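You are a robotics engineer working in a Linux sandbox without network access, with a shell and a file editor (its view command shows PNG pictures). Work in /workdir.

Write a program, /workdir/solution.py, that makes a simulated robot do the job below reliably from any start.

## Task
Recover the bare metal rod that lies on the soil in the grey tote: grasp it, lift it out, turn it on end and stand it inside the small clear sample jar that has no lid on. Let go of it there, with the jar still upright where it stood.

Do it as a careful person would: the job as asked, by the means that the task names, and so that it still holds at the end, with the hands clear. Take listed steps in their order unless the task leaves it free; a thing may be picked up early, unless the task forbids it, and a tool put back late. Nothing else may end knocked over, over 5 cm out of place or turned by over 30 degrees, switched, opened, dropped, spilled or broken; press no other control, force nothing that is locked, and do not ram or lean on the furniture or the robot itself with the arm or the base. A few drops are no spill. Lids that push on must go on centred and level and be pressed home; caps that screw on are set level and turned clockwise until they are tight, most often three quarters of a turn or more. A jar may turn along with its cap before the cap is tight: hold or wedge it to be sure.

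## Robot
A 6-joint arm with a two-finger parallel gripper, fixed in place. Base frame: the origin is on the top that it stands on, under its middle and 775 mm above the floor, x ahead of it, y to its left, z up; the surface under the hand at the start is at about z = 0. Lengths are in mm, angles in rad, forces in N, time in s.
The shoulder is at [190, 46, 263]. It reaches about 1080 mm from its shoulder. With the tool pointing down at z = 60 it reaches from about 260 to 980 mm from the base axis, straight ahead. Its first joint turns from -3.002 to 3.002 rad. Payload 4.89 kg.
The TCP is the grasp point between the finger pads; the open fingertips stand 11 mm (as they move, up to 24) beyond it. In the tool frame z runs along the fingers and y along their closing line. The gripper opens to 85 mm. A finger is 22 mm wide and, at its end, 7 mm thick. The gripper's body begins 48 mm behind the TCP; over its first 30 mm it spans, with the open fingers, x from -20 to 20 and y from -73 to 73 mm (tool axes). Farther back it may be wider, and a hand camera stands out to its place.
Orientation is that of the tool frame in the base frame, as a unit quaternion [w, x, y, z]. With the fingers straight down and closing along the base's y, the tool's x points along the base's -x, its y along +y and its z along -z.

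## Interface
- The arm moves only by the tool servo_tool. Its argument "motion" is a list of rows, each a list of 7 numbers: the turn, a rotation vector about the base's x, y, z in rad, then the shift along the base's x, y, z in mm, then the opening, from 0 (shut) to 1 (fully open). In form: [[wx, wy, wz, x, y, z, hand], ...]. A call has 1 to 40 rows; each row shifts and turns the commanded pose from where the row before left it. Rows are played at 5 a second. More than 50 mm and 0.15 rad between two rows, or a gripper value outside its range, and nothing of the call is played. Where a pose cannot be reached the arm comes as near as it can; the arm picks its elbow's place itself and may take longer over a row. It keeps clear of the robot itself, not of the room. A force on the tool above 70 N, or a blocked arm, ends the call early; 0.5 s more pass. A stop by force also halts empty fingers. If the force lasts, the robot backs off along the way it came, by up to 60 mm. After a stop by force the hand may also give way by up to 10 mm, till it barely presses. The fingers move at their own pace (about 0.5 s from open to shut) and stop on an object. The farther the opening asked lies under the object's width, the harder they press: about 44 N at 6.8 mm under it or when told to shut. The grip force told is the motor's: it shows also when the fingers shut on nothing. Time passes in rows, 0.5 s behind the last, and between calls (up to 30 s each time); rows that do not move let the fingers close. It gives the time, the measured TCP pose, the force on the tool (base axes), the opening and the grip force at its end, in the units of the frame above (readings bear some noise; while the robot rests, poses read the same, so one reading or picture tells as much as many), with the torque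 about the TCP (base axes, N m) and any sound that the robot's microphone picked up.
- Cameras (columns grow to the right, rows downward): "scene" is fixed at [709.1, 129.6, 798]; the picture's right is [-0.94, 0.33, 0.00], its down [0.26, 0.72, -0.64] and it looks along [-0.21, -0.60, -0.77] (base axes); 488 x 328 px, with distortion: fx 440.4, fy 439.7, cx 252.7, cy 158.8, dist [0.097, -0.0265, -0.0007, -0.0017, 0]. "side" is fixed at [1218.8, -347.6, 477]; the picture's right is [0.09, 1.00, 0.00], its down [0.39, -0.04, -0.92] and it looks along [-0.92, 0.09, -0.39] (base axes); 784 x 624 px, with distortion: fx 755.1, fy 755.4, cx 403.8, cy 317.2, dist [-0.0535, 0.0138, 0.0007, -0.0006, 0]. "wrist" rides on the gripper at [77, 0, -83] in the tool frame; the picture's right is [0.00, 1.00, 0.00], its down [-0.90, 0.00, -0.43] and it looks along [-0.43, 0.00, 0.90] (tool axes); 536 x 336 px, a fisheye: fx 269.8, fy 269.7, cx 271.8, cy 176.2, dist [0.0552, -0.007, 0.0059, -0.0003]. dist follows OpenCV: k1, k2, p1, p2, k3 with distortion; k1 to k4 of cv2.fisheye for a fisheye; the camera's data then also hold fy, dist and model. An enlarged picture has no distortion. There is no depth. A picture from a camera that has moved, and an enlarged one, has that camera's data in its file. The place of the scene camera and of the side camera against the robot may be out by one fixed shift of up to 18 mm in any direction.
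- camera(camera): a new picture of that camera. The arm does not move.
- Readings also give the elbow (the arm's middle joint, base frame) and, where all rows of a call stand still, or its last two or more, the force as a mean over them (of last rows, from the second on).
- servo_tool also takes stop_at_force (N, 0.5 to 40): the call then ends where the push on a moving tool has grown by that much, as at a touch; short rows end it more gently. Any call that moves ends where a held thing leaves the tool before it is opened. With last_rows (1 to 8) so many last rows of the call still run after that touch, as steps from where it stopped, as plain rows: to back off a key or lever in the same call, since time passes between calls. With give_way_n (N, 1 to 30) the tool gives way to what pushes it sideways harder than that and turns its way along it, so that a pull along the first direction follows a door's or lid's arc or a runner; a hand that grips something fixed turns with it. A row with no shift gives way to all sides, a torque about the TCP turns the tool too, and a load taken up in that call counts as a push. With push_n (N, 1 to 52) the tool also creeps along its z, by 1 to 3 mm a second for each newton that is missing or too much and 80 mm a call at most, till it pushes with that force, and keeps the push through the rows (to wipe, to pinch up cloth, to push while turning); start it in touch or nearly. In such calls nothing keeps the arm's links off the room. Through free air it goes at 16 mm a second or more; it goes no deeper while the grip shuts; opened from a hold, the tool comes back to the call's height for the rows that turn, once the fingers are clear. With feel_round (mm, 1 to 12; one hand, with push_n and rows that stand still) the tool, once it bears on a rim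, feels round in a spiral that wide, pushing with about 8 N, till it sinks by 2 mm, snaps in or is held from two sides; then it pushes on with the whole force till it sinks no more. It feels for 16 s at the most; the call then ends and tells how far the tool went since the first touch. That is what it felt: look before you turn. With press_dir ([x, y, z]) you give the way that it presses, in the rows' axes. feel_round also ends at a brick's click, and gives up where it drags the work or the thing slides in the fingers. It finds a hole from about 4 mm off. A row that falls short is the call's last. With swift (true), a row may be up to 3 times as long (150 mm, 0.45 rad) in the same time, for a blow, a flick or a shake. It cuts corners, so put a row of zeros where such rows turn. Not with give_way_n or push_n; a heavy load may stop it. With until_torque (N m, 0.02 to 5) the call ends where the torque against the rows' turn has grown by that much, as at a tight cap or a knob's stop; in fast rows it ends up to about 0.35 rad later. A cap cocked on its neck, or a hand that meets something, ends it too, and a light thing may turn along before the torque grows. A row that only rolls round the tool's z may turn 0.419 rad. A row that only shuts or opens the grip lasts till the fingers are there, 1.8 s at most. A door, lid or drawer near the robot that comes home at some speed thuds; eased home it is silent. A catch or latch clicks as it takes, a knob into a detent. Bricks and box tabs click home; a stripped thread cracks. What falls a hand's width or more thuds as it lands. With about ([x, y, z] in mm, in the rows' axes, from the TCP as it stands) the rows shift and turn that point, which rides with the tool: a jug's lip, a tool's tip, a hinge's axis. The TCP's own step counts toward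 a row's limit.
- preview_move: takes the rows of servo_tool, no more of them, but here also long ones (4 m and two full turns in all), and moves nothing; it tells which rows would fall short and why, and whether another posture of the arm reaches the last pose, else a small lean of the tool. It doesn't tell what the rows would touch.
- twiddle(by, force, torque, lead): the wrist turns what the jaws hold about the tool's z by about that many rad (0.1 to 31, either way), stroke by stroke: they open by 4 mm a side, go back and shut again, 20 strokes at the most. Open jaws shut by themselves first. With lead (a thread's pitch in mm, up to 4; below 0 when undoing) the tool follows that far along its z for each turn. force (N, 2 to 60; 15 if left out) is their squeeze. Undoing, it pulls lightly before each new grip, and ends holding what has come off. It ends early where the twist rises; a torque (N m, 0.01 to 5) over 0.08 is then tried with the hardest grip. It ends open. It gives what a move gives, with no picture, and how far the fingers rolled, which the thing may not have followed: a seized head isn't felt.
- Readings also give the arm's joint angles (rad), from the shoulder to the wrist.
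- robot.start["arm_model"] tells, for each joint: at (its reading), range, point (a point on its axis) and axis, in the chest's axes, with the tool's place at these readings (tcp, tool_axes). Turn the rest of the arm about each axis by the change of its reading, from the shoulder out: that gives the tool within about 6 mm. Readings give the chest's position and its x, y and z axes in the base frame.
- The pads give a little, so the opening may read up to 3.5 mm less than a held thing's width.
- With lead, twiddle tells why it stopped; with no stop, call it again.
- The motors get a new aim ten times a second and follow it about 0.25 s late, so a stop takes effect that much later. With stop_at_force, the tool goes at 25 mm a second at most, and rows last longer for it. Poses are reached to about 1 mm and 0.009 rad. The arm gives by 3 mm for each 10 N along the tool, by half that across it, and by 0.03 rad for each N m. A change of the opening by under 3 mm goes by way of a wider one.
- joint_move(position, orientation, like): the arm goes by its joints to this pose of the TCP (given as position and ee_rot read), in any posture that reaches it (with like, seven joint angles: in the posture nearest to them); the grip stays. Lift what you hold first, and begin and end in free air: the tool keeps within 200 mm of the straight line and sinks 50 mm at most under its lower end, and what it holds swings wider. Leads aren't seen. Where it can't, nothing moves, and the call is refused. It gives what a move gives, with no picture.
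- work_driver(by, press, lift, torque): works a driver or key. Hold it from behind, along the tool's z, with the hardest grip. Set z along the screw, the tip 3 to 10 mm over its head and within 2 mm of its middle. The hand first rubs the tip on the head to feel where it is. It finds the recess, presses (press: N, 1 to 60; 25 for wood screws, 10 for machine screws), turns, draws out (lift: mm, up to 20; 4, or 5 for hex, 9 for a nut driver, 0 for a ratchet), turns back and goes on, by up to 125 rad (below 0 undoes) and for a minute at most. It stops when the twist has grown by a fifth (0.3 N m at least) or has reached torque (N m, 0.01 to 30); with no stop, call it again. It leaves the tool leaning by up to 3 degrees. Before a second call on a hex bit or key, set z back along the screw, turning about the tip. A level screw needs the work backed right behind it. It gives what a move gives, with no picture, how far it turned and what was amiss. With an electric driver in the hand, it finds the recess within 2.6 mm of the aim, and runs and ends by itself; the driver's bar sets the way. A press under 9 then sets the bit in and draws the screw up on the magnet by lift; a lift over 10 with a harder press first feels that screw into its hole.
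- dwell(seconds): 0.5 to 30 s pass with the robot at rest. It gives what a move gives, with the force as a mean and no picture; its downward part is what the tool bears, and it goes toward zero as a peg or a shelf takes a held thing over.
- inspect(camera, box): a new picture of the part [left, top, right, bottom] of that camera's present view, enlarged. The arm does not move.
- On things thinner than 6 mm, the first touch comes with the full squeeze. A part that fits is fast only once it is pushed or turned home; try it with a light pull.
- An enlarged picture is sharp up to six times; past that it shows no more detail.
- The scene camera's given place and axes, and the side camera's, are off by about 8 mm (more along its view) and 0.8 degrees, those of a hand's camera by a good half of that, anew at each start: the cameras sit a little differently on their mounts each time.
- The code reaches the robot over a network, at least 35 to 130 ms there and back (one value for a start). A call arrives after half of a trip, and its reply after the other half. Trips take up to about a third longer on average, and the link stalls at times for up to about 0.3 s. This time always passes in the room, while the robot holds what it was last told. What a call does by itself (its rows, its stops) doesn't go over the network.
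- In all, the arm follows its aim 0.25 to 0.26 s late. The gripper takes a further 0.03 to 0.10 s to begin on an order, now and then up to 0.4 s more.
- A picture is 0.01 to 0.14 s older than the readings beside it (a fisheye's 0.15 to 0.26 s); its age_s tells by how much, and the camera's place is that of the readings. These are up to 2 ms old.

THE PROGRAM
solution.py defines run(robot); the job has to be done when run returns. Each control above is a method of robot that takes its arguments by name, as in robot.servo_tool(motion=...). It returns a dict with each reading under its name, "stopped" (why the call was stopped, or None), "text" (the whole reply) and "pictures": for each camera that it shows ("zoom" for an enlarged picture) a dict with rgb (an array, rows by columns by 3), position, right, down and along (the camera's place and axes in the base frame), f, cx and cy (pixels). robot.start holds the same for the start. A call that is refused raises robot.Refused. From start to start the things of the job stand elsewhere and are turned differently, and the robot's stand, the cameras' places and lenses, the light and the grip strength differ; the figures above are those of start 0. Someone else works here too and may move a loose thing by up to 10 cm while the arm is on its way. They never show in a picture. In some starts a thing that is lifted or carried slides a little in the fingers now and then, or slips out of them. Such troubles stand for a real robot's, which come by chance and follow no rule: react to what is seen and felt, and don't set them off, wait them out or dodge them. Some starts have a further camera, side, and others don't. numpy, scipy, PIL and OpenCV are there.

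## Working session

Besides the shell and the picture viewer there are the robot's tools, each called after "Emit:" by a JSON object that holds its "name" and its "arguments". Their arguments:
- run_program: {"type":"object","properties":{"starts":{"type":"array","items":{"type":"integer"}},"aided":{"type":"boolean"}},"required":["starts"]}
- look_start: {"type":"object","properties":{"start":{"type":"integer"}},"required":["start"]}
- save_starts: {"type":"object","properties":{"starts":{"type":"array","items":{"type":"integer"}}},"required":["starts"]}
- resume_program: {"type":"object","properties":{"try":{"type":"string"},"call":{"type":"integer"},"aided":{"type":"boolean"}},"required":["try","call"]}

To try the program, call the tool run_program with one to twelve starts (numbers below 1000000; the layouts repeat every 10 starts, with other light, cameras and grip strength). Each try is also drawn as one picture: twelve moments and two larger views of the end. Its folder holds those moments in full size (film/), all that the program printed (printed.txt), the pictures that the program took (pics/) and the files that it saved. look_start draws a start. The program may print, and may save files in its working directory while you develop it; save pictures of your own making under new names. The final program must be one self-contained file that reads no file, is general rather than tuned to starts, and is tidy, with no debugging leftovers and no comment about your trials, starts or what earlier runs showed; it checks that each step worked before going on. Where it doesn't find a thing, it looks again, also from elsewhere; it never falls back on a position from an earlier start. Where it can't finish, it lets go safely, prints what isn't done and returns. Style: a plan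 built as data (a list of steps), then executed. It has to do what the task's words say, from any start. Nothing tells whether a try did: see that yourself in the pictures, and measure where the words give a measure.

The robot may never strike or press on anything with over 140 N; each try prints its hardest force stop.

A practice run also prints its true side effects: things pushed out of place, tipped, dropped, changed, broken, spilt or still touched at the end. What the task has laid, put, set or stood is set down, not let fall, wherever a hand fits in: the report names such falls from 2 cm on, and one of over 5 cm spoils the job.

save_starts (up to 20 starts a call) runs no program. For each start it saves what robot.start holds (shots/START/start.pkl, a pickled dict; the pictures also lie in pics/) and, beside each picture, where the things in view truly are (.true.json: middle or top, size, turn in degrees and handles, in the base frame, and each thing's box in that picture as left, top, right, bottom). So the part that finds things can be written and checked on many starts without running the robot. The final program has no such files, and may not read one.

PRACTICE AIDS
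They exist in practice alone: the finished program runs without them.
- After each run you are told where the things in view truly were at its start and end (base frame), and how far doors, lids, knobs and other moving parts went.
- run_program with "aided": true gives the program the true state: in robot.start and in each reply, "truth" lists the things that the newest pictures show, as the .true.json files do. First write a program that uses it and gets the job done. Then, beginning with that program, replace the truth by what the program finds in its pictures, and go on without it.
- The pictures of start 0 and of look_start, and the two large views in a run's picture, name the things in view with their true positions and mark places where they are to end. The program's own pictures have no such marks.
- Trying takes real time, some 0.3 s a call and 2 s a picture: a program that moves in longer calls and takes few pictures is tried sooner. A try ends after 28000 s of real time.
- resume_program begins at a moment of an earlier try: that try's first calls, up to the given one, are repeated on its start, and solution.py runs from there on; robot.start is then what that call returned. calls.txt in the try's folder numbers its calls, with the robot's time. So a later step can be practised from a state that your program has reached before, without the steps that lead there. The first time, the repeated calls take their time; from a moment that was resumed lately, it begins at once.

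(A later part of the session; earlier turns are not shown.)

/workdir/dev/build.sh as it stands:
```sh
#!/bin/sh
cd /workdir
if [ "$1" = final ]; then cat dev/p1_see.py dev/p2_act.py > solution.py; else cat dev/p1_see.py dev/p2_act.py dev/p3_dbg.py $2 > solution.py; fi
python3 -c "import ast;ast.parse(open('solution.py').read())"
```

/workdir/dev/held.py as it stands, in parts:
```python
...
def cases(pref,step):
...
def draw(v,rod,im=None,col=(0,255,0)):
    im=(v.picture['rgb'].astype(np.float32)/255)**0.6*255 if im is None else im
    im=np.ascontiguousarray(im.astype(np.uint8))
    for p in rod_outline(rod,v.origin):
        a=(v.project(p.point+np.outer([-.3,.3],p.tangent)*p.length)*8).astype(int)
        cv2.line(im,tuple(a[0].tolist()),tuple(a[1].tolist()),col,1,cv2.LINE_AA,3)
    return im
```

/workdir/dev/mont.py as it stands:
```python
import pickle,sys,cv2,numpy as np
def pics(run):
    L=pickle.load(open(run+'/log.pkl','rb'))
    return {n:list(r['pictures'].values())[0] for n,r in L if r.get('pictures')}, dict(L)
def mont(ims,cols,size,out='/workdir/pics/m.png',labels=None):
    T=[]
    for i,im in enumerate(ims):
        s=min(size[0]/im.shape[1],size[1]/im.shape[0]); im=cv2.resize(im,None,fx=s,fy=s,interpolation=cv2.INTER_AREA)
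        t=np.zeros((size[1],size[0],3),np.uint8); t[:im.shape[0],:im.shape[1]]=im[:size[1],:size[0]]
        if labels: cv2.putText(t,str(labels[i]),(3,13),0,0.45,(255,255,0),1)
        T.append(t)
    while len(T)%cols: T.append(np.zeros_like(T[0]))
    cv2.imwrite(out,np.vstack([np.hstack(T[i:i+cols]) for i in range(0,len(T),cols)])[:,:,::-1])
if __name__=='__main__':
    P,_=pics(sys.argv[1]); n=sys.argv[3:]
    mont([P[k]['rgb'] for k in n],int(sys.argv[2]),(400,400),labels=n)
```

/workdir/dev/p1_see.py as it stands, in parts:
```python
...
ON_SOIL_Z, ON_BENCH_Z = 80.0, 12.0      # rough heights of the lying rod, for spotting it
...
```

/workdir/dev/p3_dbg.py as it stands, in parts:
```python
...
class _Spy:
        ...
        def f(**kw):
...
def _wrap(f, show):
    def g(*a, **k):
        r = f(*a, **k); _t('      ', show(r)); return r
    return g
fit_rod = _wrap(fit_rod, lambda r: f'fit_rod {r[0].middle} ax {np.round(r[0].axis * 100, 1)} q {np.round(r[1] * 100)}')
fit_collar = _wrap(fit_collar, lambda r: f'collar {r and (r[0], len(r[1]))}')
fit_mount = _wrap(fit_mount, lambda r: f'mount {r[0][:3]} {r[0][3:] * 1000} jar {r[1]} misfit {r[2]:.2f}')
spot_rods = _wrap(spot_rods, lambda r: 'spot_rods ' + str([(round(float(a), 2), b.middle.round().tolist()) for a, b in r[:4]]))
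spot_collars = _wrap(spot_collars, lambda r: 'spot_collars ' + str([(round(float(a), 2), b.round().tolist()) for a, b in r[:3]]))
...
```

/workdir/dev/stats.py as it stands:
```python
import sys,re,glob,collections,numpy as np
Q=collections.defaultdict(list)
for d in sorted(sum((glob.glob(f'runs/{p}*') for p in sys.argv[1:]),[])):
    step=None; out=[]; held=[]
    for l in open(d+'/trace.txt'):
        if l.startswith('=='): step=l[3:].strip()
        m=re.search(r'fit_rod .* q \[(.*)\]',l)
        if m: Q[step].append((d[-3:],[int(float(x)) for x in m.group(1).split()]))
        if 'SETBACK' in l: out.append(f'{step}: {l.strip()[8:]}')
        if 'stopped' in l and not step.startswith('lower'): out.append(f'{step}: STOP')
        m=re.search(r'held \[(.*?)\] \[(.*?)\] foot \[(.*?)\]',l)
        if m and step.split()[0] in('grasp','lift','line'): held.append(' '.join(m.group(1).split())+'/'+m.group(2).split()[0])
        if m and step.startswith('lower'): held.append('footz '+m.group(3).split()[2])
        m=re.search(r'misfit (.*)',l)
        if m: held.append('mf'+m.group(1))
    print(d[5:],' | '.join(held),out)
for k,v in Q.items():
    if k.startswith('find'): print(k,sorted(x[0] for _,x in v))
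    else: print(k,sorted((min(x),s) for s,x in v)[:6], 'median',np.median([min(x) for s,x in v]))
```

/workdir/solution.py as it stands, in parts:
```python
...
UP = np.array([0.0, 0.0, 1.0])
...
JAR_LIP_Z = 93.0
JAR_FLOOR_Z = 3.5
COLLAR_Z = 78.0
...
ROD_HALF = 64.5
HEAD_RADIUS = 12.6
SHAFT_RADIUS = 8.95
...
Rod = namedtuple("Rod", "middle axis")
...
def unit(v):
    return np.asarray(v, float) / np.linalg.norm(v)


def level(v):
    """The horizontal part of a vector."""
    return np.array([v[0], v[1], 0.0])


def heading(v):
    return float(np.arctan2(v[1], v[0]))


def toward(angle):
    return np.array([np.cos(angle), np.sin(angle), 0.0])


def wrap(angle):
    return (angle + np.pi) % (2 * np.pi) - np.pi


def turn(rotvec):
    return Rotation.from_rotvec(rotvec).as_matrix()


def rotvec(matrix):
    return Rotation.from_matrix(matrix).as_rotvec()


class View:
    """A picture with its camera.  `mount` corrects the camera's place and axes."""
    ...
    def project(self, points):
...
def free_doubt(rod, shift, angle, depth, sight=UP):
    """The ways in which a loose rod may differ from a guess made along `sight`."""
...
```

```bash
cd /workdir; cat > dev/p2_act.py <<'E'


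# ---------------------------------------------------------------- the cameras

# The clarity of its outline from which on the rod counts as seen.
CLEAR_LYING = 0.65
CLEAR_HELD = 0.5
CLEAR_IN_JAR = 0.57
UNMISTAKABLE = 1.0

Find = namedtuple("Find", "clarity rod view")


class Eyes:
    """Takes pictures and finds the jar and the rod in them."""

    def __init__(self, robot):
        self.robot = robot
        self.mount = np.zeros(6)
        self.lookalikes = []    # places where a closer look showed no rod
        self.fixed = [name for name in robot.start["pictures"] if name != "wrist"]
        scene = View(robot.start["pictures"]["scene"])
        sight = scene.axes[:, 2]
        self.work_area = scene.origin - sight * scene.origin[2] / sight[2]

    def view(self, camera, picture):
        return View(picture, self.mount) if camera == "wrist" else View(picture)

    def wide(self, camera):
        return self.view(camera, self.robot.camera(camera=camera)["pictures"][camera])

    def enlarged(self, camera, wide, points, margin):
        """An enlarged picture that holds the points, with `margin` mm round them."""
        offsets = margin * np.vstack([wide.axes.T[:2], -wide.axes.T[:2]])
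        pixels = wide.project(np.reshape(points, (-1, 1, 3)) + offsets).reshape(-1, 2)
        size = np.array([wide.width, wide.height])
        low, high = np.clip(pixels.min(0), 0, size), np.clip(pixels.max(0), 0, size)
        half = np.clip((high - low).max(), 50, size.min()) / 2
        middle = np.clip((low + high) / 2, half, size - half)
        box = [int(v) for v in np.r_[middle - half, middle + half]]
        return self.view(camera, self.robot.inspect(camera=camera, box=box)["pictures"]["zoom"])

    def enlarged_rod(self, camera, wide, rod, margin):
        ends = rod.middle + np.outer([-ROD_HALF, ROD_HALF], rod.axis)
        return self.enlarged(camera, wide, ends, margin)

    def collar(self, near, reach, wide=None):
        """The collar's middle and a sighting of it by the hand camera, or None."""
        wide = wide or self.wide("wrist")
        for _, place in spot_collars(wide, near, reach)[:3]:
            close = self.enlarged("wrist", wide, place, 42)
            fit = fit_collar(close, place)
            if fit:
                return fit[0], (close.picture, fit[1])
        return None

    def lying_rod(self, cameras, near, reach):
        """The clearest find of the lying rod in these cameras, or None."""
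        finds = []
        wides = {camera: self.wide(camera) for camera in cameras}
        for height, camera in product((ON_SOIL_Z, ON_BENCH_Z), cameras):
            for _, bar in spot_rods(wides[camera], near, reach, height)[:3]:
                close = self.enlarged_rod(camera, wides[camera], bar, 30)
                doubt = free_doubt(bar, 4, 0.1, 25, bar.middle - close.origin)
                for way in (1, -1):
                    rod, (clarity,) = fit_rod([close], Rod(bar.middle, way * bar.axis), doubt)
                    if clarity > UNMISTAKABLE:
                        return Find(clarity, rod, close)
                    if clarity > CLEAR_LYING and not self.looked_into(rod.middle):
                        finds.append(Find(clarity, rod, close))
        return max(finds, key=lambda find: find.clarity, default=None)

    def looked_into(self, place):
        return sum(np.linalg.norm(place - other) < 40 for other in self.lookalikes) > 1

    def jar_hints(self):
        for camera in self.fixed:
            for _, place in spot_collars(self.wide(camera), self.work_area, 700)[:2]:
                yield place

    def rod_hints(self):
        find = self.lying_rod(self.fixed, self.work_area, 600)
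        if find:
            yield find.rod.middle

    def sweep(self):
        """Places spread over the work area, to look at when no fixed camera helps."""
        spread = [np.zeros(3)] + [280 * toward(a) for a in np.arange(6) * np.pi / 3]
        return [self.work_area + offset + COLLAR_Z * UP for offset in spread]


# ---------------------------------------------------------------- the arm

FULL_OPENING = 85.0
POINTING_DOWN = np.diag([1.0, -1.0, -1.0])


def tool_axes(yaw, lean, roll=0.0):
    """The tool with its camera side toward `yaw` and its fingers leaning that way."""
    return turn(yaw * UP) @ turn([0, -lean, 0]) @ POINTING_DOWN @ turn([0, 0, roll])


def yaw_and_swing(place, axes):
    """Splits an orientation into a yaw that the last joint can reach and a swing."""
    whole = Rotation.from_matrix(axes @ POINTING_DOWN)
    _, _, z, w = whole.as_quat()
    inward = heading(place) + np.pi
    yaw = inward + wrap(2 * np.arctan2(z, w) - inward)
    return np.r_[yaw, rotvec(turn(-yaw * UP) @ whole.as_matrix())]


class Arm:
    """Moves the tool and keeps its last readings."""

    def __init__(self, robot):
        self.robot = robot
        self.opening = FULL_OPENING
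        self.read(robot.start)

    def read(self, reply):
        w, x, y, z = reply["ee_rot"]
        self.place = np.array(reply["position"], float)
        self.axes = Rotation.from_quat([x, y, z, w]).as_matrix()
        self.width = reply["width"]

    def row(self, spin=(0, 0, 0), shift=(0, 0, 0)):
        return [*map(float, spin), *map(float, shift), self.opening / FULL_OPENING]

    def rows(self, poses, stride, spin=0.11):
        """Rows that lead through the poses (place, axes) on straight lines."""
        rows, place, axes = [], self.place, self.axes
        for next_place, next_axes in poses:
            first, last = yaw_and_swing(place, axes), yaw_and_swing(next_place, next_axes)
            shift = next_place - place
            count = int(max(np.linalg.norm(shift) / stride, np.linalg.norm(last - first) / spin)) + 1
            for between in np.linspace(first, last, count + 1)[1:]:
                now = turn(between[0] * UP) @ turn(between[1:]) @ POINTING_DOWN
                rows.append(self.row(rotvec(now @ axes.T), shift / count))
                axes = now
            place = next_place
        return rows

    def play(self, rows, **options):
        """Plays the rows; tells whether they ran to their end."""
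        for first in range(0, len(rows), 40):
            reply = self.robot.servo_tool(motion=rows[first:first + 40], **options)
            self.read(reply)
            if reply["stopped"]:
                return False
        return True

    def can_reach(self, *poses):
        return "fall short" not in self.robot.preview_move(motion=self.rows(poses, 150, 0.25))["text"]

    def move(self, place, axes, stride=40):
        """A free move that comes to rest; tells whether it arrived."""
        done = self.play(self.rows([(place, axes)], stride) + [self.row()] * 2)
        return done and np.linalg.norm(self.place - place) < 8

    def feel_down(self, *legs):
        """Sinks through the legs (height, mm per row) until a touch; tells whether it touched."""
        rows, height = [], self.place[2]
        for next_height, stride in legs:
            count = int(np.ceil((height - next_height) / stride))
            if count > 0:
                rows += [self.row(shift=(next_height - height) / count * UP)] * count
                height = next_height
        return not self.play(rows, stop_at_force=3)

    def rise_to(self, height, stride=25):
        if self.place[2] < height - 5:
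            self.move(level(self.place) + height * UP, self.axes, stride)

    def set_fingers(self, *openings):
        """Takes the fingers through the openings, one after the other."""
        rows = []
        for self.opening in openings:
            rows.append(self.row())
        self.play(rows + [self.row()])


# ---------------------------------------------------------------- the job

SLANT = np.pi / 4                           # between the tool and the held rod
FINGER_CORNER = np.array([-11, 0, 23.3])    # lowest point of a slanted finger, in the tool frame
FREE_Z = 180.0          # above this the empty hand clears what stands near the jar and the tote
TRAVEL_Z = 270.0        # above this an upright rod in the hand does so too
FOOT_TRAVEL_Z = 145.0   # the height of the rod's foot on its way to the jar

# Where to hold the rod: at which end (+1 is the head), how far from the middle, the
# radius there, and how far the fingers reach under the axis.
Hold = namedtuple("Hold", "end along radius depth")
HOLDS = [Hold(+1, 48.0, HEAD_RADIUS, 9.5), Hold(-1, 47.0, SHAFT_RADIUS, 6.5)]

# How to face a place: the tool's outward lean, its roll, the place in the tool frame,
# and the least height of the tool.
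Stance = namedtuple("Stance", "lean roll target floor", defaults=[FREE_Z])
OVERVIEW = Stance(0.35, 0.0, (0, 0, 220), TRAVEL_Z)
OVERVIEW_HOLDING = Stance(SLANT, 0.0, (20, 0, 290), TRAVEL_Z)
CALIBRATION = [Stance(0.35, -1.4, (0, 0, 115)), Stance(0.35, 1.4, (0, 0, 115)),
               Stance(SLANT, 0.0, (50, 0, 135)),
               Stance(SLANT, -0.7, (0, 0, 150)), Stance(SLANT, 0.7, (0, 0, 150))]
CHECKS = [Stance(SLANT, 0.0, (25, 0, 190)), Stance(SLANT, 0.9, (0, 0, 190)),
          Stance(SLANT, -0.9, (0, 0, 190))]

# The sides from which the hand comes to the jar, in the order of trying: angles from the
# way to the robot, counted away from the tote.
APPROACHES = [0.3, 0.8, 0.0]


class Setback(Exception):
    """A step did not work; the plan goes on from the step `resume`, or ends if that is None."""

    def __init__(self, reason, resume=None):
        super().__init__(reason)
        self.resume = resume


def pad_point(hold):
    """Where the rod's axis passes between the pads, in the tool frame."""
    return FINGER_CORNER + hold.depth * np.array([np.sin(SLANT), 0, -np.cos(SLANT)])


def grasp_pose(rod, hold):
    """The tool's pose for that hold; the camera is on top, on the side of the free end."""
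    free = -hold.end * rod.axis
    axes = tool_axes(heading(free), SLANT + np.arcsin(free[2]))
    return rod.middle - hold.along * free - axes @ pad_point(hold), axes


class Job:
    """The steps of the plan and what they have learned so far."""

    def __init__(self, robot):
        self.arm, self.eyes = Arm(robot), Eyes(robot)
        self.jar = None         # the middle of the jar's collar
        self.sighting = None    # the picture in which the jar was last found
        self.tote = None        # a place in the tote
        self.rod_hint = None    # where to look for the rod first
        self.rod = None         # the rod as it lay
        self.rod_views = []     # the pictures in which it was measured there
        self.hold = None
        self.held = None        # the rod in the tool frame, while it is in the hand
        self.failed_holds = []
        self.failed_entries = 0

    # -- helpers

    def go(self, place, axes, stride=40):
        arrived = self.arm.move(place, axes, stride)
        self.check_grip()
        if not arrived:
            raise Setback("the arm was held up", "carry the rod to the jar" if self.held else "find the rod")

    def face(self, place, stance):
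        """Points the hand camera at a place; tells whether the arm can do so."""
        if np.linalg.norm(place[:2]) < 400:
            return False
        self.arm.rise_to(TRAVEL_Z if self.held else FREE_Z)
        self.check_grip()
        if not self.held:
            self.arm.opening = FULL_OPENING
        for lean in (stance.lean, stance.lean + 0.25, stance.lean + 0.5):
            axes = tool_axes(heading(place) + np.pi, -lean, stance.roll)
            tcp = place - axes @ stance.target
            tcp[2] = max(tcp[2], stance.floor)
            if self.arm.can_reach((tcp, axes)):
                self.go(tcp, axes)
                return True
        return False

    def check_grip(self):
        if self.held and self.arm.width < SHAFT_RADIUS:
            self.rod_hint, self.held = level(self.foot()) + ON_SOIL_Z * UP, None
            raise Setback("the rod slipped out of the fingers", "see where the rod fell")

    def rod_in_hand(self):
        return Rod(self.arm.place + self.arm.axes @ self.held.middle, self.arm.axes @ self.held.axis)

    def foot(self):
        rod = self.rod_in_hand()
        return rod.middle - self.hold.end * ROD_HALF * rod.axis

    def measure_held(self, wide):
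        """Updates how the rod sits in the fingers; tells whether it was seen clearly."""
        arm, guess = self.arm, self.rod_in_hand()
        close = self.eyes.enlarged_rod("wrist", wide, guess, 22)
        rod, clarity = fit_held_rod(close, guess, arm.place + arm.axes @ pad_point(self.hold), arm.axes[:, 1])
        if clarity > CLEAR_HELD:
            self.held = Rod(arm.axes.T @ (rod.middle - arm.place), arm.axes.T @ rod.axis)
        return clarity > CLEAR_HELD

    def upright_pose(self, foot, yaw):
        """The tool's pose that stands the held rod on `foot`, the camera side toward `yaw`."""
        axes = tool_axes(yaw, SLANT - np.pi / 2)
        top = self.hold.end * self.held.axis
        axes = turn(np.cross(axes @ top, UP)) @ axes
        return foot - axes @ (self.held.middle - ROD_HALF * top), axes

    def approach_yaw(self):
        away_from_tote = np.sign(np.cross(self.jar, self.tote)[2])
        angle = APPROACHES[self.failed_entries % len(APPROACHES)]
        return heading(self.jar) + np.pi + angle * away_from_tote

    def search_jar(self, stance):
        known = [] if self.jar is None else [self.jar]
        for place in chain(known, self.eyes.jar_hints(), self.eyes.sweep()):
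            found = self.face(place, stance) and self.eyes.collar(place, 260)
            if found:
                self.jar, self.sighting = found
                return
        raise Setback("no open jar was found")

    def add_rod_view(self):
        """Refines the lying rod with a picture from where the hand is now."""
        self.rod_views.append(self.eyes.enlarged_rod("wrist", self.eyes.wide("wrist"), self.rod, 25))
        rod, clarity = fit_rod(self.rod_views, self.rod, free_doubt(self.rod, 3, 0.08, 8))
        if clarity.min() < CLEAR_LYING:
            self.eyes.lookalikes.append(self.rod.middle)
            raise Setback("a closer look does not show the rod there", "find the rod")
        self.rod = rod

    def rod_stands_in_jar(self):
        """Looks at the jar from the side; tells whether the rod stands in it."""
        for stance in CHECKS:
            wide = self.face(self.jar, stance) and self.eyes.wide("wrist")
            found = wide and self.eyes.collar(self.jar, 150, wide)
            if found:
                self.jar = found[0]
                close = self.eyes.enlarged_rod("wrist", wide, Rod(self.jar - 10 * UP, UP), 35)
                if standing_clarity(close, self.jar, self.hold.end) > CLEAR_IN_JAR:
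                    return True
        return False

    def put_back(self):
        """Lays the held rod down where it was taken up, and lets go."""
        arm = self.arm
        tcp, axes = grasp_pose(self.rod, self.hold)
        arm.rise_to(TRAVEL_Z)
        arm.move(level(tcp) + TRAVEL_Z * UP, axes, 30)
        arm.move(level(tcp) + FREE_Z * UP, axes, 25)
        arm.feel_down((tcp[2] + 15, 5), (tcp[2] - 3, 2.5))
        self.held = None
        arm.set_fingers(2 * self.hold.radius + 17)
        arm.rise_to(FREE_Z)

    # -- the steps

    def survey(self):
        self.rod_hint = next(self.eyes.rod_hints(), None)

    def find_jar(self):
        self.search_jar(OVERVIEW)

    def calibrate(self):
        sightings = [self.sighting]
        for stance in CALIBRATION:
            found = len(sightings) < 4 and self.face(self.jar, stance) and self.eyes.collar(self.jar, 70)
            if found:
                sightings.append(found[1])
        mount, jar, misfit = fit_mount(sightings, self.jar)
        if len(sightings) < 3 or misfit > 0.25:
            raise Setback("the views of the jar do not agree", "find the jar")
        self.eyes.mount, self.jar = mount, jar

    def find_rod(self):
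        known = [] if self.rod_hint is None else [self.rod_hint]
        for place in chain(known, self.eyes.rod_hints(), self.eyes.sweep()):
            find = self.face(place, OVERVIEW) and self.eyes.lying_rod(["wrist"], place, 260)
            if find:
                self.rod, self.rod_views, self.rod_hint = find.rod, [find.view], find.rod.middle
                return
        raise Setback("the rod was not found")

    def choose_hold(self):
        def room(hold):
            """The distance between the jar and the low part of the hand, up to what is ample."""
            tcp, axes = grasp_pose(self.rod, hold)
            hand = tcp - np.outer(np.arange(-25, 200, 25), axes[:, 2])
            return min([100] + [np.linalg.norm(level(p - self.jar)) for p in hand if p[2] < JAR_LIP_Z + 30])

        for hold in sorted(HOLDS, key=lambda h: (self.failed_holds.count(h), -room(h))):
            tcp, axes = grasp_pose(self.rod, hold)
            twist = wrap(heading(axes[:, 0]) - heading(tcp) - np.pi)
            if (room(hold) > 60 and abs(twist) < 2.6
                    and self.arm.can_reach((level(tcp) + FREE_Z * UP, axes), (tcp, axes))):
                self.hold = hold
                return
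        raise Setback("the rod lies where the hand cannot get at it")

    def measure_rod(self):
        seen_from = self.rod_views[0].origin - self.rod.middle
        other_side = np.sign(np.cross(seen_from, UP) @ self.rod.axis)
        axes = turn(0.35 * other_side * self.rod.axis) @ tool_axes(heading(-self.hold.end * self.rod.axis), 0.4)
        tcp = self.rod.middle - 140 * axes[:, 2]
        tcp[2] = max(tcp[2], FREE_Z + 15)
        if self.arm.can_reach((tcp, axes)):
            self.go(tcp, axes)
            self.add_rod_view()
        tcp, axes = grasp_pose(self.rod, self.hold)
        self.arm.opening = 2 * self.hold.radius + 17
        self.go(level(tcp) + max(tcp[2] + 50, FREE_Z - 15) * UP, axes)
        self.add_rod_view()

    def grasp(self):
        arm, hold = self.arm, self.hold
        tcp, axes = grasp_pose(self.rod, hold)
        self.go(level(tcp) + arm.place[2] * UP, axes)
        if arm.feel_down((tcp[2] + 10, 5), (tcp[2], 2.5)):
            if arm.place[2] - tcp[2] > hold.depth - 5:
                self.failed_holds.append(hold)
                raise Setback("the hand met something on its way down", "find the rod")
            arm.move(arm.place + 1.5 * UP, arm.axes)
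        width = 2 * hold.radius
        arm.set_fingers(width + 11, width + 7, width + 3, 0, 0)
        if not width - 4.5 < arm.width < width + 2:
            self.failed_holds.append(hold)
            arm.set_fingers(width + 17)
            raise Setback("the fingers did not close on the rod", "find the rod")
        middle = arm.axes.T @ (self.rod.middle - arm.place) * [1, 0, 1]
        self.held = Rod(middle, unit(arm.axes.T @ self.rod.axis * [1, 0, 1]))
        if self.tote is None:
            self.tote = self.rod.middle

    def lift(self):
        self.go(level(self.arm.place) + (FREE_Z + 20) * UP, self.arm.axes, 18)

    def turn_on_end(self):
        tcp, axes = self.upright_pose(FOOT_TRAVEL_Z * UP, yaw_and_swing(self.arm.place, self.arm.axes)[0])
        self.go(level(self.arm.place) + tcp[2] * UP, axes)
        if not self.measure_held(self.eyes.wide("wrist")):
            self.put_back()
            raise Setback("the rod does not sit well in the fingers", "find the rod")

    def carry(self):
        self.arm.rise_to(self.arm.place[2] + FOOT_TRAVEL_Z - self.foot()[2])
        self.check_grip()
        yaw = self.approach_yaw()
        self.go(*self.upright_pose(level(self.jar) + 25 * toward(yaw) + FOOT_TRAVEL_Z * UP, yaw), 30)

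    def aim(self):
        for _ in range(6):
            wide = self.eyes.wide("wrist")
            found = self.eyes.collar(self.jar, 150, wide)
            if not found:
                self.search_jar(OVERVIEW_HOLDING)
                raise Setback("the jar had to be looked for again", "carry the rod to the jar")
            self.jar = found[0]
            if not self.measure_held(wide):
                break
            foot = self.jar + (JAR_LIP_Z - COLLAR_Z + 12) * UP
            tilt = np.linalg.norm(level(self.rod_in_hand().axis))
            if np.linalg.norm(level(self.foot() - foot)) < 2.5 and tilt < 0.04:
                return
            self.go(*self.upright_pose(foot, self.approach_yaw()), 15)
        self.failed_entries += 1
        raise Setback("the rod could not be lined up with the jar", "carry the rod to the jar")

    def lower(self):
        bench = self.jar[2] - COLLAR_Z
        hand = bench + self.arm.place[2] - self.foot()[2]
        touched = self.arm.feel_down((hand + JAR_LIP_Z - 5, 3), (hand + JAR_FLOOR_Z + 10, 5), (hand - 5, 2.5))
        self.check_grip()
        found = self.eyes.collar(self.jar, 40)
        centred = found and np.linalg.norm(level(found[0] - self.foot())) < 14
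        if not (touched and centred and self.foot()[2] < bench + JAR_FLOOR_Z + 18):
            self.failed_entries += 1
            raise Setback("the rod did not come down on the jar's floor", "carry the rod to the jar")

    def let_go(self):
        arm, width = self.arm, 2 * self.hold.radius
        self.held, self.rod_hint = None, self.jar
        arm.set_fingers(width + 3, width + 8, width + 35)
        arm.move(arm.place - 80 * arm.axes[:, 2], arm.axes, 15)

    def check_result(self):
        if not self.rod_stands_in_jar():
            raise Setback("the rod is not seen standing in the jar", "find the rod")

    def see_where_rod_fell(self):
        self.arm.set_fingers(60)
        self.failed_holds = []
        over_jar = np.linalg.norm(level(self.rod_hint - self.jar)) < 40
        if not (over_jar and self.rod_stands_in_jar()):
            raise Setback("the rod has to be picked up again", "find the rod")


# ---------------------------------------------------------------- the plan

Step = namedtuple("Step", "name action then", defaults=[None])
PLAN = [
    Step("look over the bench", Job.survey),
    Step("find the jar", Job.find_jar),
    Step("calibrate the hand camera", Job.calibrate),
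    Step("find the rod", Job.find_rod),
    Step("choose a hold", Job.choose_hold),
    Step("measure the rod", Job.measure_rod),
    Step("grasp the rod", Job.grasp),
    Step("lift the rod out", Job.lift),
    Step("turn the rod on end", Job.turn_on_end),
    Step("carry the rod to the jar", Job.carry),
    Step("line the rod up with the jar", Job.aim),
    Step("lower the rod into the jar", Job.lower),
    Step("let go", Job.let_go),
    Step("check that the rod stands in the jar", Job.check_result, then="done"),
    Step("see where the rod fell", Job.see_where_rod_fell, then="done"),
]
MOST_SETBACKS = 16


def run(robot):
    job = Job(robot)
    names = [step.name for step in PLAN] + ["done"]
    index = setbacks = 0
    while index < len(PLAN):
        step = PLAN[index]
        try:
            step.action(job)
            index = names.index(step.then) if step.then else index + 1
        except (Setback, robot.Refused) as trouble:
            print(f"{step.name}: {trouble}")
            setbacks += 1
            resume = getattr(trouble, "resume", None)
            if resume is None or setbacks > MOST_SETBACKS:
                if job.held:
                    job.put_back()
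                job.arm.rise_to(FREE_Z)
                print(f"Not done: the rod is not known to stand in the jar (stopped at '{step.name}').")
                return
            index = names.index(resume)
    print("Done: the rod stands in the jar.")
E
python3 - <<'E'
s=open('/workdir/dev/p3_dbg.py').read()
s=s.replace("fit_rod = _wrap(fit_rod, lambda r: f'fit_rod {r[0].middle} ax {np.round(r[0].axis * 100, 1)} q {np.round(r[1] * 100)}')",
'''_plain = fit_rod
_loud = fit_rod = _wrap(fit_rod, lambda r: f'fit_rod {r[0].middle} ax {np.round(r[0].axis * 100, 1)} q {np.round(r[1] * 100)}')
def _quiet(f):
    def g(*a):
        global fit_rod
        fit_rod = _plain
        try: return f(*a)
        finally: fit_rod = _loud
    return g
fit_held_rod = _wrap(_quiet(fit_held_rod), lambda r: f'fit_rod {r[0].middle} ax {np.round(r[0].axis * 100, 1)} q [{r[1] * 100:.0f}]')
standing_clarity = _wrap(_quiet(standing_clarity), lambda r: f'fit_rod standing q [{r * 100:.0f}]')''')
open('/workdir/dev/p3_dbg.py','w').write(s)
s=open('/workdir/dev/stats.py').read()
s=s.replace("in('grasp','lift','line')","in('grasp','turn','line')").replace("if k.startswith('find'): print(k,sorted(x[0] for _,x in v))","if k.startswith('find') or k.startswith('look'): q=sorted(x[0] for _,x in v); print(k,len(q),'max<100:',[x for x in q if x<=100][-3:],'min>100:',[x for x in q if x>100][:4])")
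open('/workdir/dev/stats.py','w').write(s)
E
dev/build.sh debug; python3 -m pyflakes solution.py 2>&1 | head
```

```text
python3.13: No module named pyflakes
```

Emit:
{"name": "run_program", "arguments": {"starts": [42,43,44,45,46,47,48,49,50,51,52,53], "aided": true}}

```text
start 42: the program ran to its end; ended at 67 s after 57 calls; force stops 0; side effects: none; picture: runs/008_start42/film.png
truly, at the start (base frame, mm): thick metal rod middle [690.0, -169.0, 82.0], turned 17.0 degrees; sample jar middle [592.0, -495.0, 47.0], turned 173.0 degrees
truly, at the end (base frame, mm): thick metal rod middle [593.0, -497.0, 68.0], turned 9.0 degrees; sample jar middle [592.0, -495.0, 47.0], turned 173.0 degrees
Done: the rod stands in the jar.

start 43: the program ran to its end; ended at 71 s after 62 calls; force stops 0; side effects: none; picture: runs/008_start43/film.png
truly, at the start (base frame, mm): thick metal rod middle [654.0, -134.0, 82.0], turned 17.0 degrees; sample jar middle [659.0, -621.0, 47.0], turned 28.0 degrees; soil probe middle [290.0, 78.0, 10.0], turned 45.0 degrees; hand rake middle [493.0, 204.0, 21.0], turned 45.0 degrees
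truly, at the end (base frame, mm): thick metal rod middle [660.0, -620.0, 68.0], turned 3.0 degrees; sample jar middle [659.0, -621.0, 47.0], turned 28.0 degrees; soil tamper middle [856.0, -587.0, 68.0], turned -45.0 degrees
Done: the rod stands in the jar.

start 44: the program ran to its end; ended at 66 s after 57 calls; force stops 0; side effects: none; picture: runs/008_start44/film.png
truly, at the start (base frame, mm): thick metal rod middle [690.0, -170.0, 82.0], turned 17.0 degrees; sample jar middle [467.0, -600.0, 47.0], turned -72.0 degrees
truly, at the end (base frame, mm): thick metal rod middle [468.0, -603.0, 68.0], turned -6.0 degrees; sample jar middle [467.0, -600.0, 47.0], turned -72.0 degrees
Done: the rod stands in the jar.

start 45: the program ran to its end; ended at 65 s after 57 calls; force stops 0; side effects: none; picture: runs/008_start45/film.png
truly, at the start (base frame, mm): thick metal rod middle [690.0, -169.0, 82.0], turned 17.0 degrees; sample jar middle [579.0, -577.0, 47.0], turned 89.0 degrees; hand rake middle [529.0, 169.0, 21.0], turned 45.0 degrees
truly, at the end (base frame, mm): thick metal rod middle [579.0, -577.0, 68.0], turned 2.0 degrees; sample jar middle [579.0, -577.0, 47.0], turned 89.0 degrees
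Done: the rod stands in the jar.

start 46: the program ran to its end; ended at 69 s after 61 calls; force stops 0; side effects: none; picture: runs/008_start46/film.png
truly, at the start (base frame, mm): thick metal rod middle [725.0, -205.0, 82.0], turned 17.0 degrees; sample jar middle [521.0, -434.0, 47.0], turned 120.0 degrees
truly, at the end (base frame, mm): thick metal rod middle [520.0, -432.0, 68.0], turned 8.0 degrees; sample jar middle [521.0, -434.0, 47.0], turned 120.0 degrees
Done: the rod stands in the jar.

start 47: the program ran to its end; ended at 65 s after 57 calls; force stops 0; side effects: none; picture: runs/008_start47/film.png
truly, at the start (base frame, mm): thick metal rod middle [725.0, -205.0, 82.0], turned 17.0 degrees; sample jar middle [595.0, -641.0, 47.0], turned 41.0 degrees
truly, at the end (base frame, mm): thick metal rod middle [595.0, -641.0, 68.0], turned -2.0 degrees; sample jar middle [595.0, -641.0, 47.0], turned 41.0 degrees
Done: the rod stands in the jar.

start 48: the program ran to its end; ended at 69 s after 58 calls; force stops 0; side effects: none; picture: runs/008_start48/film.png
truly, at the start (base frame, mm): thick metal rod middle [690.0, -169.0, 82.0], turned 17.0 degrees; sample jar middle [559.0, -434.0, 47.0], turned -17.0 degrees; high spot switch middle [319.0, 148.0, 65.0], turned to 18.0 degrees (shut -18.0, open 18.0); hand rake middle [529.0, 169.0, 21.0], turned 45.0 degrees; light bar switch middle [276.0, 191.0, 65.0], turned to 18.0 degrees (shut -18.0, open 18.0); soil probe middle [325.0, 43.0, 10.0], turned 45.0 degrees; dusting brush middle [477.0, 287.0, 8.0], turned 45.0 degrees; low spot switch middle [232.0, 234.0, 65.0], turned to 18.0 degrees (shut -18.0, open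 18.0)
truly, at the end (base frame, mm): thick metal rod middle [565.0, -433.0, 68.0], turned 11.0 degrees; sample jar middle [559.0, -434.0, 47.0], turned -17.0 degrees
truly, parts that move: high spot switch turns from -18 (shut) to 18 (open) degrees: 18 at the start, 18 to 18 on the way, 18 at the end; light bar switch turns from -18 (shut) to 18 (open) degrees: 18 at the start, 18 to 18 on the way, 18 at the end; low spot switch turns from -18 (shut) to 18 (open) degrees: 18 at the start, 18 to 18 on the way, 18 at the end
Done: the rod stands in the jar.

start 49: the program ran to its end; ended at 65 s after 64 calls; force stops 0; side effects: none; picture: runs/008_start49/film.png
truly, at the start (base frame, mm): thick metal rod middle [725.0, -205.0, 82.0], turned 17.0 degrees; sample jar middle [815.0, -685.0, 47.0], turned -64.0 degrees
truly, at the end (base frame, mm): thick metal rod middle [815.0, -685.0, 68.0], turned 8.0 degrees; sample jar middle [815.0, -685.0, 47.0], turned -64.0 degrees; soil tamper middle [926.0, -658.0, 68.0], turned -45.0 degrees; sleeved rod middle [1103.0, -594.0, 80.0], turned 5.0 degrees; sleeved rod middle [1103.0, -509.0, 80.0], turned 155.0 degrees
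Done: the rod stands in the jar.

start 50: the program ran to its end; ended at 61 s after 57 calls; force stops 0; side effects: none; picture: runs/008_start50/film.png
truly, at the start (base frame, mm): thick metal rod middle [725.0, -205.0, 82.0], turned 17.0 degrees; sample jar middle [574.0, -431.0, 47.0], turned -169.0 degrees; soil probe middle [361.0, 7.0, 10.0], turned 45.0 degrees; high spot switch middle [354.0, 112.0, 65.0], turned to 18.0 degrees (shut -18.0, open 18.0)
truly, at the end (base frame, mm): thick metal rod middle [579.0, -434.0, 68.0], turned 11.0 degrees; sample jar middle [574.0, -431.0, 47.0], turned -169.0 degrees
truly, parts that move: high spot switch turns from -18 (shut) to 18 (open) degrees: 18 at the start, 18 to 18 on the way, 18 at the end
Done: the rod stands in the jar.

start 51: the program ran to its end; ended at 64 s after 57 calls; force stops 0; side effects: none; picture: runs/008_start51/film.png
truly, at the start (base frame, mm): thick metal rod middle [690.0, -170.0, 82.0], turned 17.0 degrees; sample jar middle [485.0, -634.0, 47.0], turned 31.0 degrees; hand rake middle [529.0, 168.0, 21.0], turned 45.0 degrees; soil probe middle [325.0, 42.0, 10.0], turned 45.0 degrees; high spot switch middle [319.0, 148.0, 65.0], turned to 18.0 degrees (shut -18.0, open 18.0)
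truly, at the end (base frame, mm): thick metal rod middle [486.0, -632.0, 68.0], turned -3.0 degrees; sample jar middle [485.0, -634.0, 47.0], turned 31.0 degrees
truly, parts that move: high spot switch turns from -18 (shut) to 18 (open) degrees: 18 at the start, 18 to 18 on the way, 18 at the end
Done: the rod stands in the jar.

start 52: the program ran to its end; ended at 67 s after 57 calls; force stops 0; side effects: none; picture: runs/008_start52/film.png
truly, at the start (base frame, mm): thick metal rod middle [690.0, -169.0, 82.0], turned 17.0 degrees; sample jar middle [592.0, -495.0, 47.0], turned 173.0 degrees; soil probe middle [325.0, 43.0, 10.0], turned 45.0 degrees; high spot switch middle [319.0, 148.0, 65.0], turned to 18.0 degrees (shut -18.0, open 18.0)
truly, at the end (base frame, mm): thick metal rod middle [592.0, -495.0, 68.0], turned 8.0 degrees; sample jar middle [592.0, -495.0, 47.0], turned 173.0 degrees
truly, parts that move: high spot switch turns from -18 (shut) to 18 (open) degrees: 18 at the start, 18 to 18 on the way, 18 at the end
Done: the rod stands in the jar.

start 53: the program ran to its end; ended at 65 s after 57 calls; force stops 0; side effects: none; picture: runs/008_start53/film.png
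truly, at the start (base frame, mm): thick metal rod middle [654.0, -134.0, 82.0], turned 17.0 degrees; sample jar middle [659.0, -621.0, 47.0], turned 28.0 degrees
truly, at the end (base frame, mm): thick metal rod middle [659.0, -619.0, 68.0], turned 0.0 degrees; sample jar middle [659.0, -621.0, 47.0], turned 28.0 degrees; soil tamper middle [856.0, -587.0, 68.0], turned -45.0 degrees
Done: the rod stands in the jar.
```

```bash
cd /workdir; python3 dev/stats.py 008; for s in 48 50; do sed -n '/== turn/,/== let/p' runs/008_start$s/trace.txt | grep -v spot_| cut -c1-110; done
```

```text
008_start42 mf0.10 | 30. -0. 51.1/-70.8 | 28. 0.1 53.1/-71.8 | 27.7 0. 53.6/-72.7 | footz 3.7 []
008_start43 mf0.06 | 29.8 0. 50.3/-70.3 | 28. 0.3 51.1/-71.2 | 28.9 0.4 52.3/-69.5 | footz 4.7 []
008_start44 mf0.06 | 29.1 -0. 48.9/-70.5 | 27. -1. 49.6/-71.1 | 30.3 -1.1 52./-69.2 | footz 5.1 []
008_start45 mf0.09 | 28.9 -0. 49.3/-70.5 | 23.6 -0.3 53.7/-67.6 | 27.1 -0.6 52./-67.7 | footz 5.7 []
008_start46 mf0.10 | 30.2 0. 50.2/-70.5 | 28.8 0.1 50.5/-70.8 | 29. 0.8 50.8/-70.7 | footz 4. []
008_start47 mf0.06 | 30.2 -0. 49.6/-71.1 | 26. 0. 51.4/-66.3 | 31. 0.3 52.2/-64.6 | footz 6.1 []
008_start48 mf0.07 | 29.1 0. 51.8/-70.8 | 27.4 0.4 53.4/-71.6 | 28.3 0.4 54./-78.6 | footz 4.1 []
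008_start49 mf0.12 | 29.1 0. 50.6/-70.9 | 28.1 0.9 51.7/-72. | 27. 0.5 53.3/-73.2 | footz 4.5 []
008_start50 mf0.11 | 30.2 0. 49.6/-70.9 | 28. 0.7 50.8/-71.1 | 28.4 0.5 51.4/-75.3 | footz 5.3 []
008_start51 mf0.07 | 28.8 -0. 50.4/-70.8 | 26.2 -0.1 52.3/-72.5 | 25.7 0. 52.7/-72.8 | footz 4.8 []
008_start52 mf0.08 | 29.6 0. 50.5/-70.7 | 30.7 0.7 53./-66.5 | 27.1 1.3 52.5/-72.6 | footz 4.3 []
008_start53 mf0.08 | 28.9 -0. 50.4/-70.2 | 26.4 -0. 51.8/-72. | 25.7 -0. 53.1/-72.7 | footz 5.4 []
look over the bench 26 max<100: [69, 70, 76] min>100: [115, 120, 121, 122]
find the rod 24 max<100: [76, 77, 83] min>100: [105, 110, 117, 117]
measure the rod [(98, 't50'), (99, 't50'), (104, 't42'), (104, 't42'), (104, 't47'), (105, 't53')] median 112.5
turn the rod on end [(74, 't42'), (79, 't50'), (84, 't52'), (87, 't44'), (91, 't53'), (92, 't51')] median 92.5
line the rod up with the jar [(67, 't42'), (75, 't50'), (77, 't48'), (78, 't46'), (79, 't42'), (81, 't50')] median 91.0
check that the rod stands in the jar [(64, 't44'), (64, 't50'), (75, 't42'), (76, 't48'), (86, 't49'), (89, 't51')] median 89.5
== turn the rod on end
    37 t45.5 rows 16 at [710.5, -220.9, 265.6] w 25.1 F [-0.4, 0.1, -1.7] 
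      truth [([717.0, -237.0, 208.0], -37.0, 0), ([559.0, -434.0, 47.0], -17.0, 0)]
       fit_rod [ 717.7 -238.2  208.5] ax [  0.7  -0.6 100. ] q [93]
      held [27.4  0.4 53.4] [-71.6   0.3 -69.8] foot [ 717.2 -237.8  144. ]
== carry the rod to the jar
    40 t50.1 rows 12 at [518.5, -421.4, 267.1] w 25.1 F [0.0, 0.1, -0.5] 
      held [27.4  0.4 53.4] [-71.6   0.3 -69.8] foot [ 536.2 -427.6  145.6]
== line the rod up with the jar
      truth [([535.0, -428.0, 210.0], 10.0, 0), ([559.0, -434.0, 47.0], -17.0, 0)]
       collar (array([ 559.2, -433.8,   77.7]), 55)
       fit_rod [ 535.4 -427.7  209.6] ax [10.6 -3.2 99.4] q [77]
    44 t53.4 rows 6 at [535.0, -424.5, 224.5] w 25.1 F [-0.4, 0.2, -1.3] 
      truth [([557.0, -432.0, 169.0], 11.0, 7), ([559.0, -434.0, 47.0], -17.0, 0)]
       collar (array([ 559.2, -433.8,   77.6]), 50)
       fit_rod [ 558.9 -432.5  169. ] ax [ -0.5   0.2 100. ] q [85]
      held [28.3  0.4 54. ] [-78.6   1.  -61.8] foot [ 559.3 -432.6  104.5]
== lower the rod into the jar
    48 t61.0 rows 29 at [535.5, -423.5, 124.0] w 25.1 F [-1.5, -1.0, -0.2] stopped in row 27: the force on the
      truth [([557.0, -431.0, 69.0], 11.0, 7), ([559.0, -434.0, 47.0], -17.0, 0)]
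       collar (array([ 557.8, -433.1,   78.2]), 51)
      held [28.3  0.4 54. ] [-78.6   1.  -61.8] foot [ 560.  -431.9    4.1]
== let go
== turn the rod on end
    37 t41.3 rows 16 at [745.7, -257.3, 265.8] w 25.5 F [-0.5, -0.5, 0.2] 
      truth [([751.0, -271.0, 209.0], -37.0, 0), ([574.0, -431.0, 47.0], -169.0, 0)]
       fit_rod [ 752.1 -272.   210.1] ax [  0.1  -0.7 100. ] q [79]
      held [28.   0.7 50.8] [-71.1  -0.5 -70.3] foot [ 752.  -271.6  145.6]
== carry the rod to the jar
    40 t45.2 rows 11 at [534.4, -418.0, 265.2] w 25.5 F [0.3, -0.3, -2.1] 
      held [28.   0.7 50.8] [-71.1  -0.5 -70.3] foot [ 550.3 -422.6  145.1]
== line the rod up with the jar
      truth [([549.0, -423.0, 208.0], 11.0, 1), ([574.0, -431.0, 47.0], -169.0, 0)]
       collar (array([ 574. , -431.4,   78.1]), 67)
       fit_rod [ 549.2 -423.   208.6] ax [ 7.2 -3.6 99.7] q [75]
    44 t48.1 rows 6 at [555.4, -424.2, 224.8] w 25.5 F [0.2, -0.5, -0.8] 
      truth [([574.0, -431.0, 169.0], 11.0, 5), ([574.0, -431.0, 47.0], -169.0, 0)]
       collar (array([ 573.9, -431.2,   78.2]), 58)
       fit_rod [ 575.  -431.5  169.9] ax [ -1.4   0.6 100. ] q [81]
      held [28.4  0.5 51.4] [-75.3  -1.1 -65.8] foot [ 575.9 -431.9  105.4]
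== lower the rod into the jar
    48 t55.3 rows 29 at [555.8, -424.5, 124.6] w 25.5 F [-0.6, 1.4, -0.3] stopped in row 27: the force on the 
      truth [([574.0, -432.0, 69.0], 11.0, 5), ([574.0, -431.0, 47.0], -169.0, 0)]
       collar (array([ 573.3, -430.7,   78.9]), 50)
      held [28.4  0.5 51.4] [-75.3  -1.1 -65.8] foot [ 576.5 -432.2    5.3]
== let go
```

```bash
cd /workdir; cat > dev/t.py <<'E'
exec(open('dev/held.py').read())
from mont import mont
ims=[]
W={'48':[([535.4,-427.7,209.6],[10.6,-3.2,99.4]),([558.9,-432.5,169.],[-.5,.2,100])],'50':[([549.2,-423.,208.6],[7.2,-3.6,99.7])]}
for n,v,tcp,A,t in cases('008*','line'):
    if not W.get(n): continue
    m,a=W[n].pop(0); ims.append(draw(v,Rod(np.array(m),unit(a))))
for n,v,tcp,A,t in cases('008*','turn'):
    if n in('52','45','42'):
        pads=tcp+A@pad_point(HOLDS[0]); cl=A[:,1]; g=Rod(pads-48*UP,UP)
        r,q=fit_held_rod(v,g,pads,cl); ims.append(draw(v,r)); print(n,t['centre'],t['tilt'],r.middle,r.axis*100)
mont(ims,3,(536,536))
E
python3 dev/t.py
```

```text
42 [717.0, -237.0, 211.0] 0 [ 717.3 -238.5  210.1] [  0.4  -2.4 100. ]
45 [717.0, -239.0, 208.0] 4 [ 718.2 -240.7  209.7] [-2.   3.8 99.9]
52 [716.0, -235.0, 210.0] 1 [ 716.  -234.9  207.1] [-2.8  4.7 99.9]
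```

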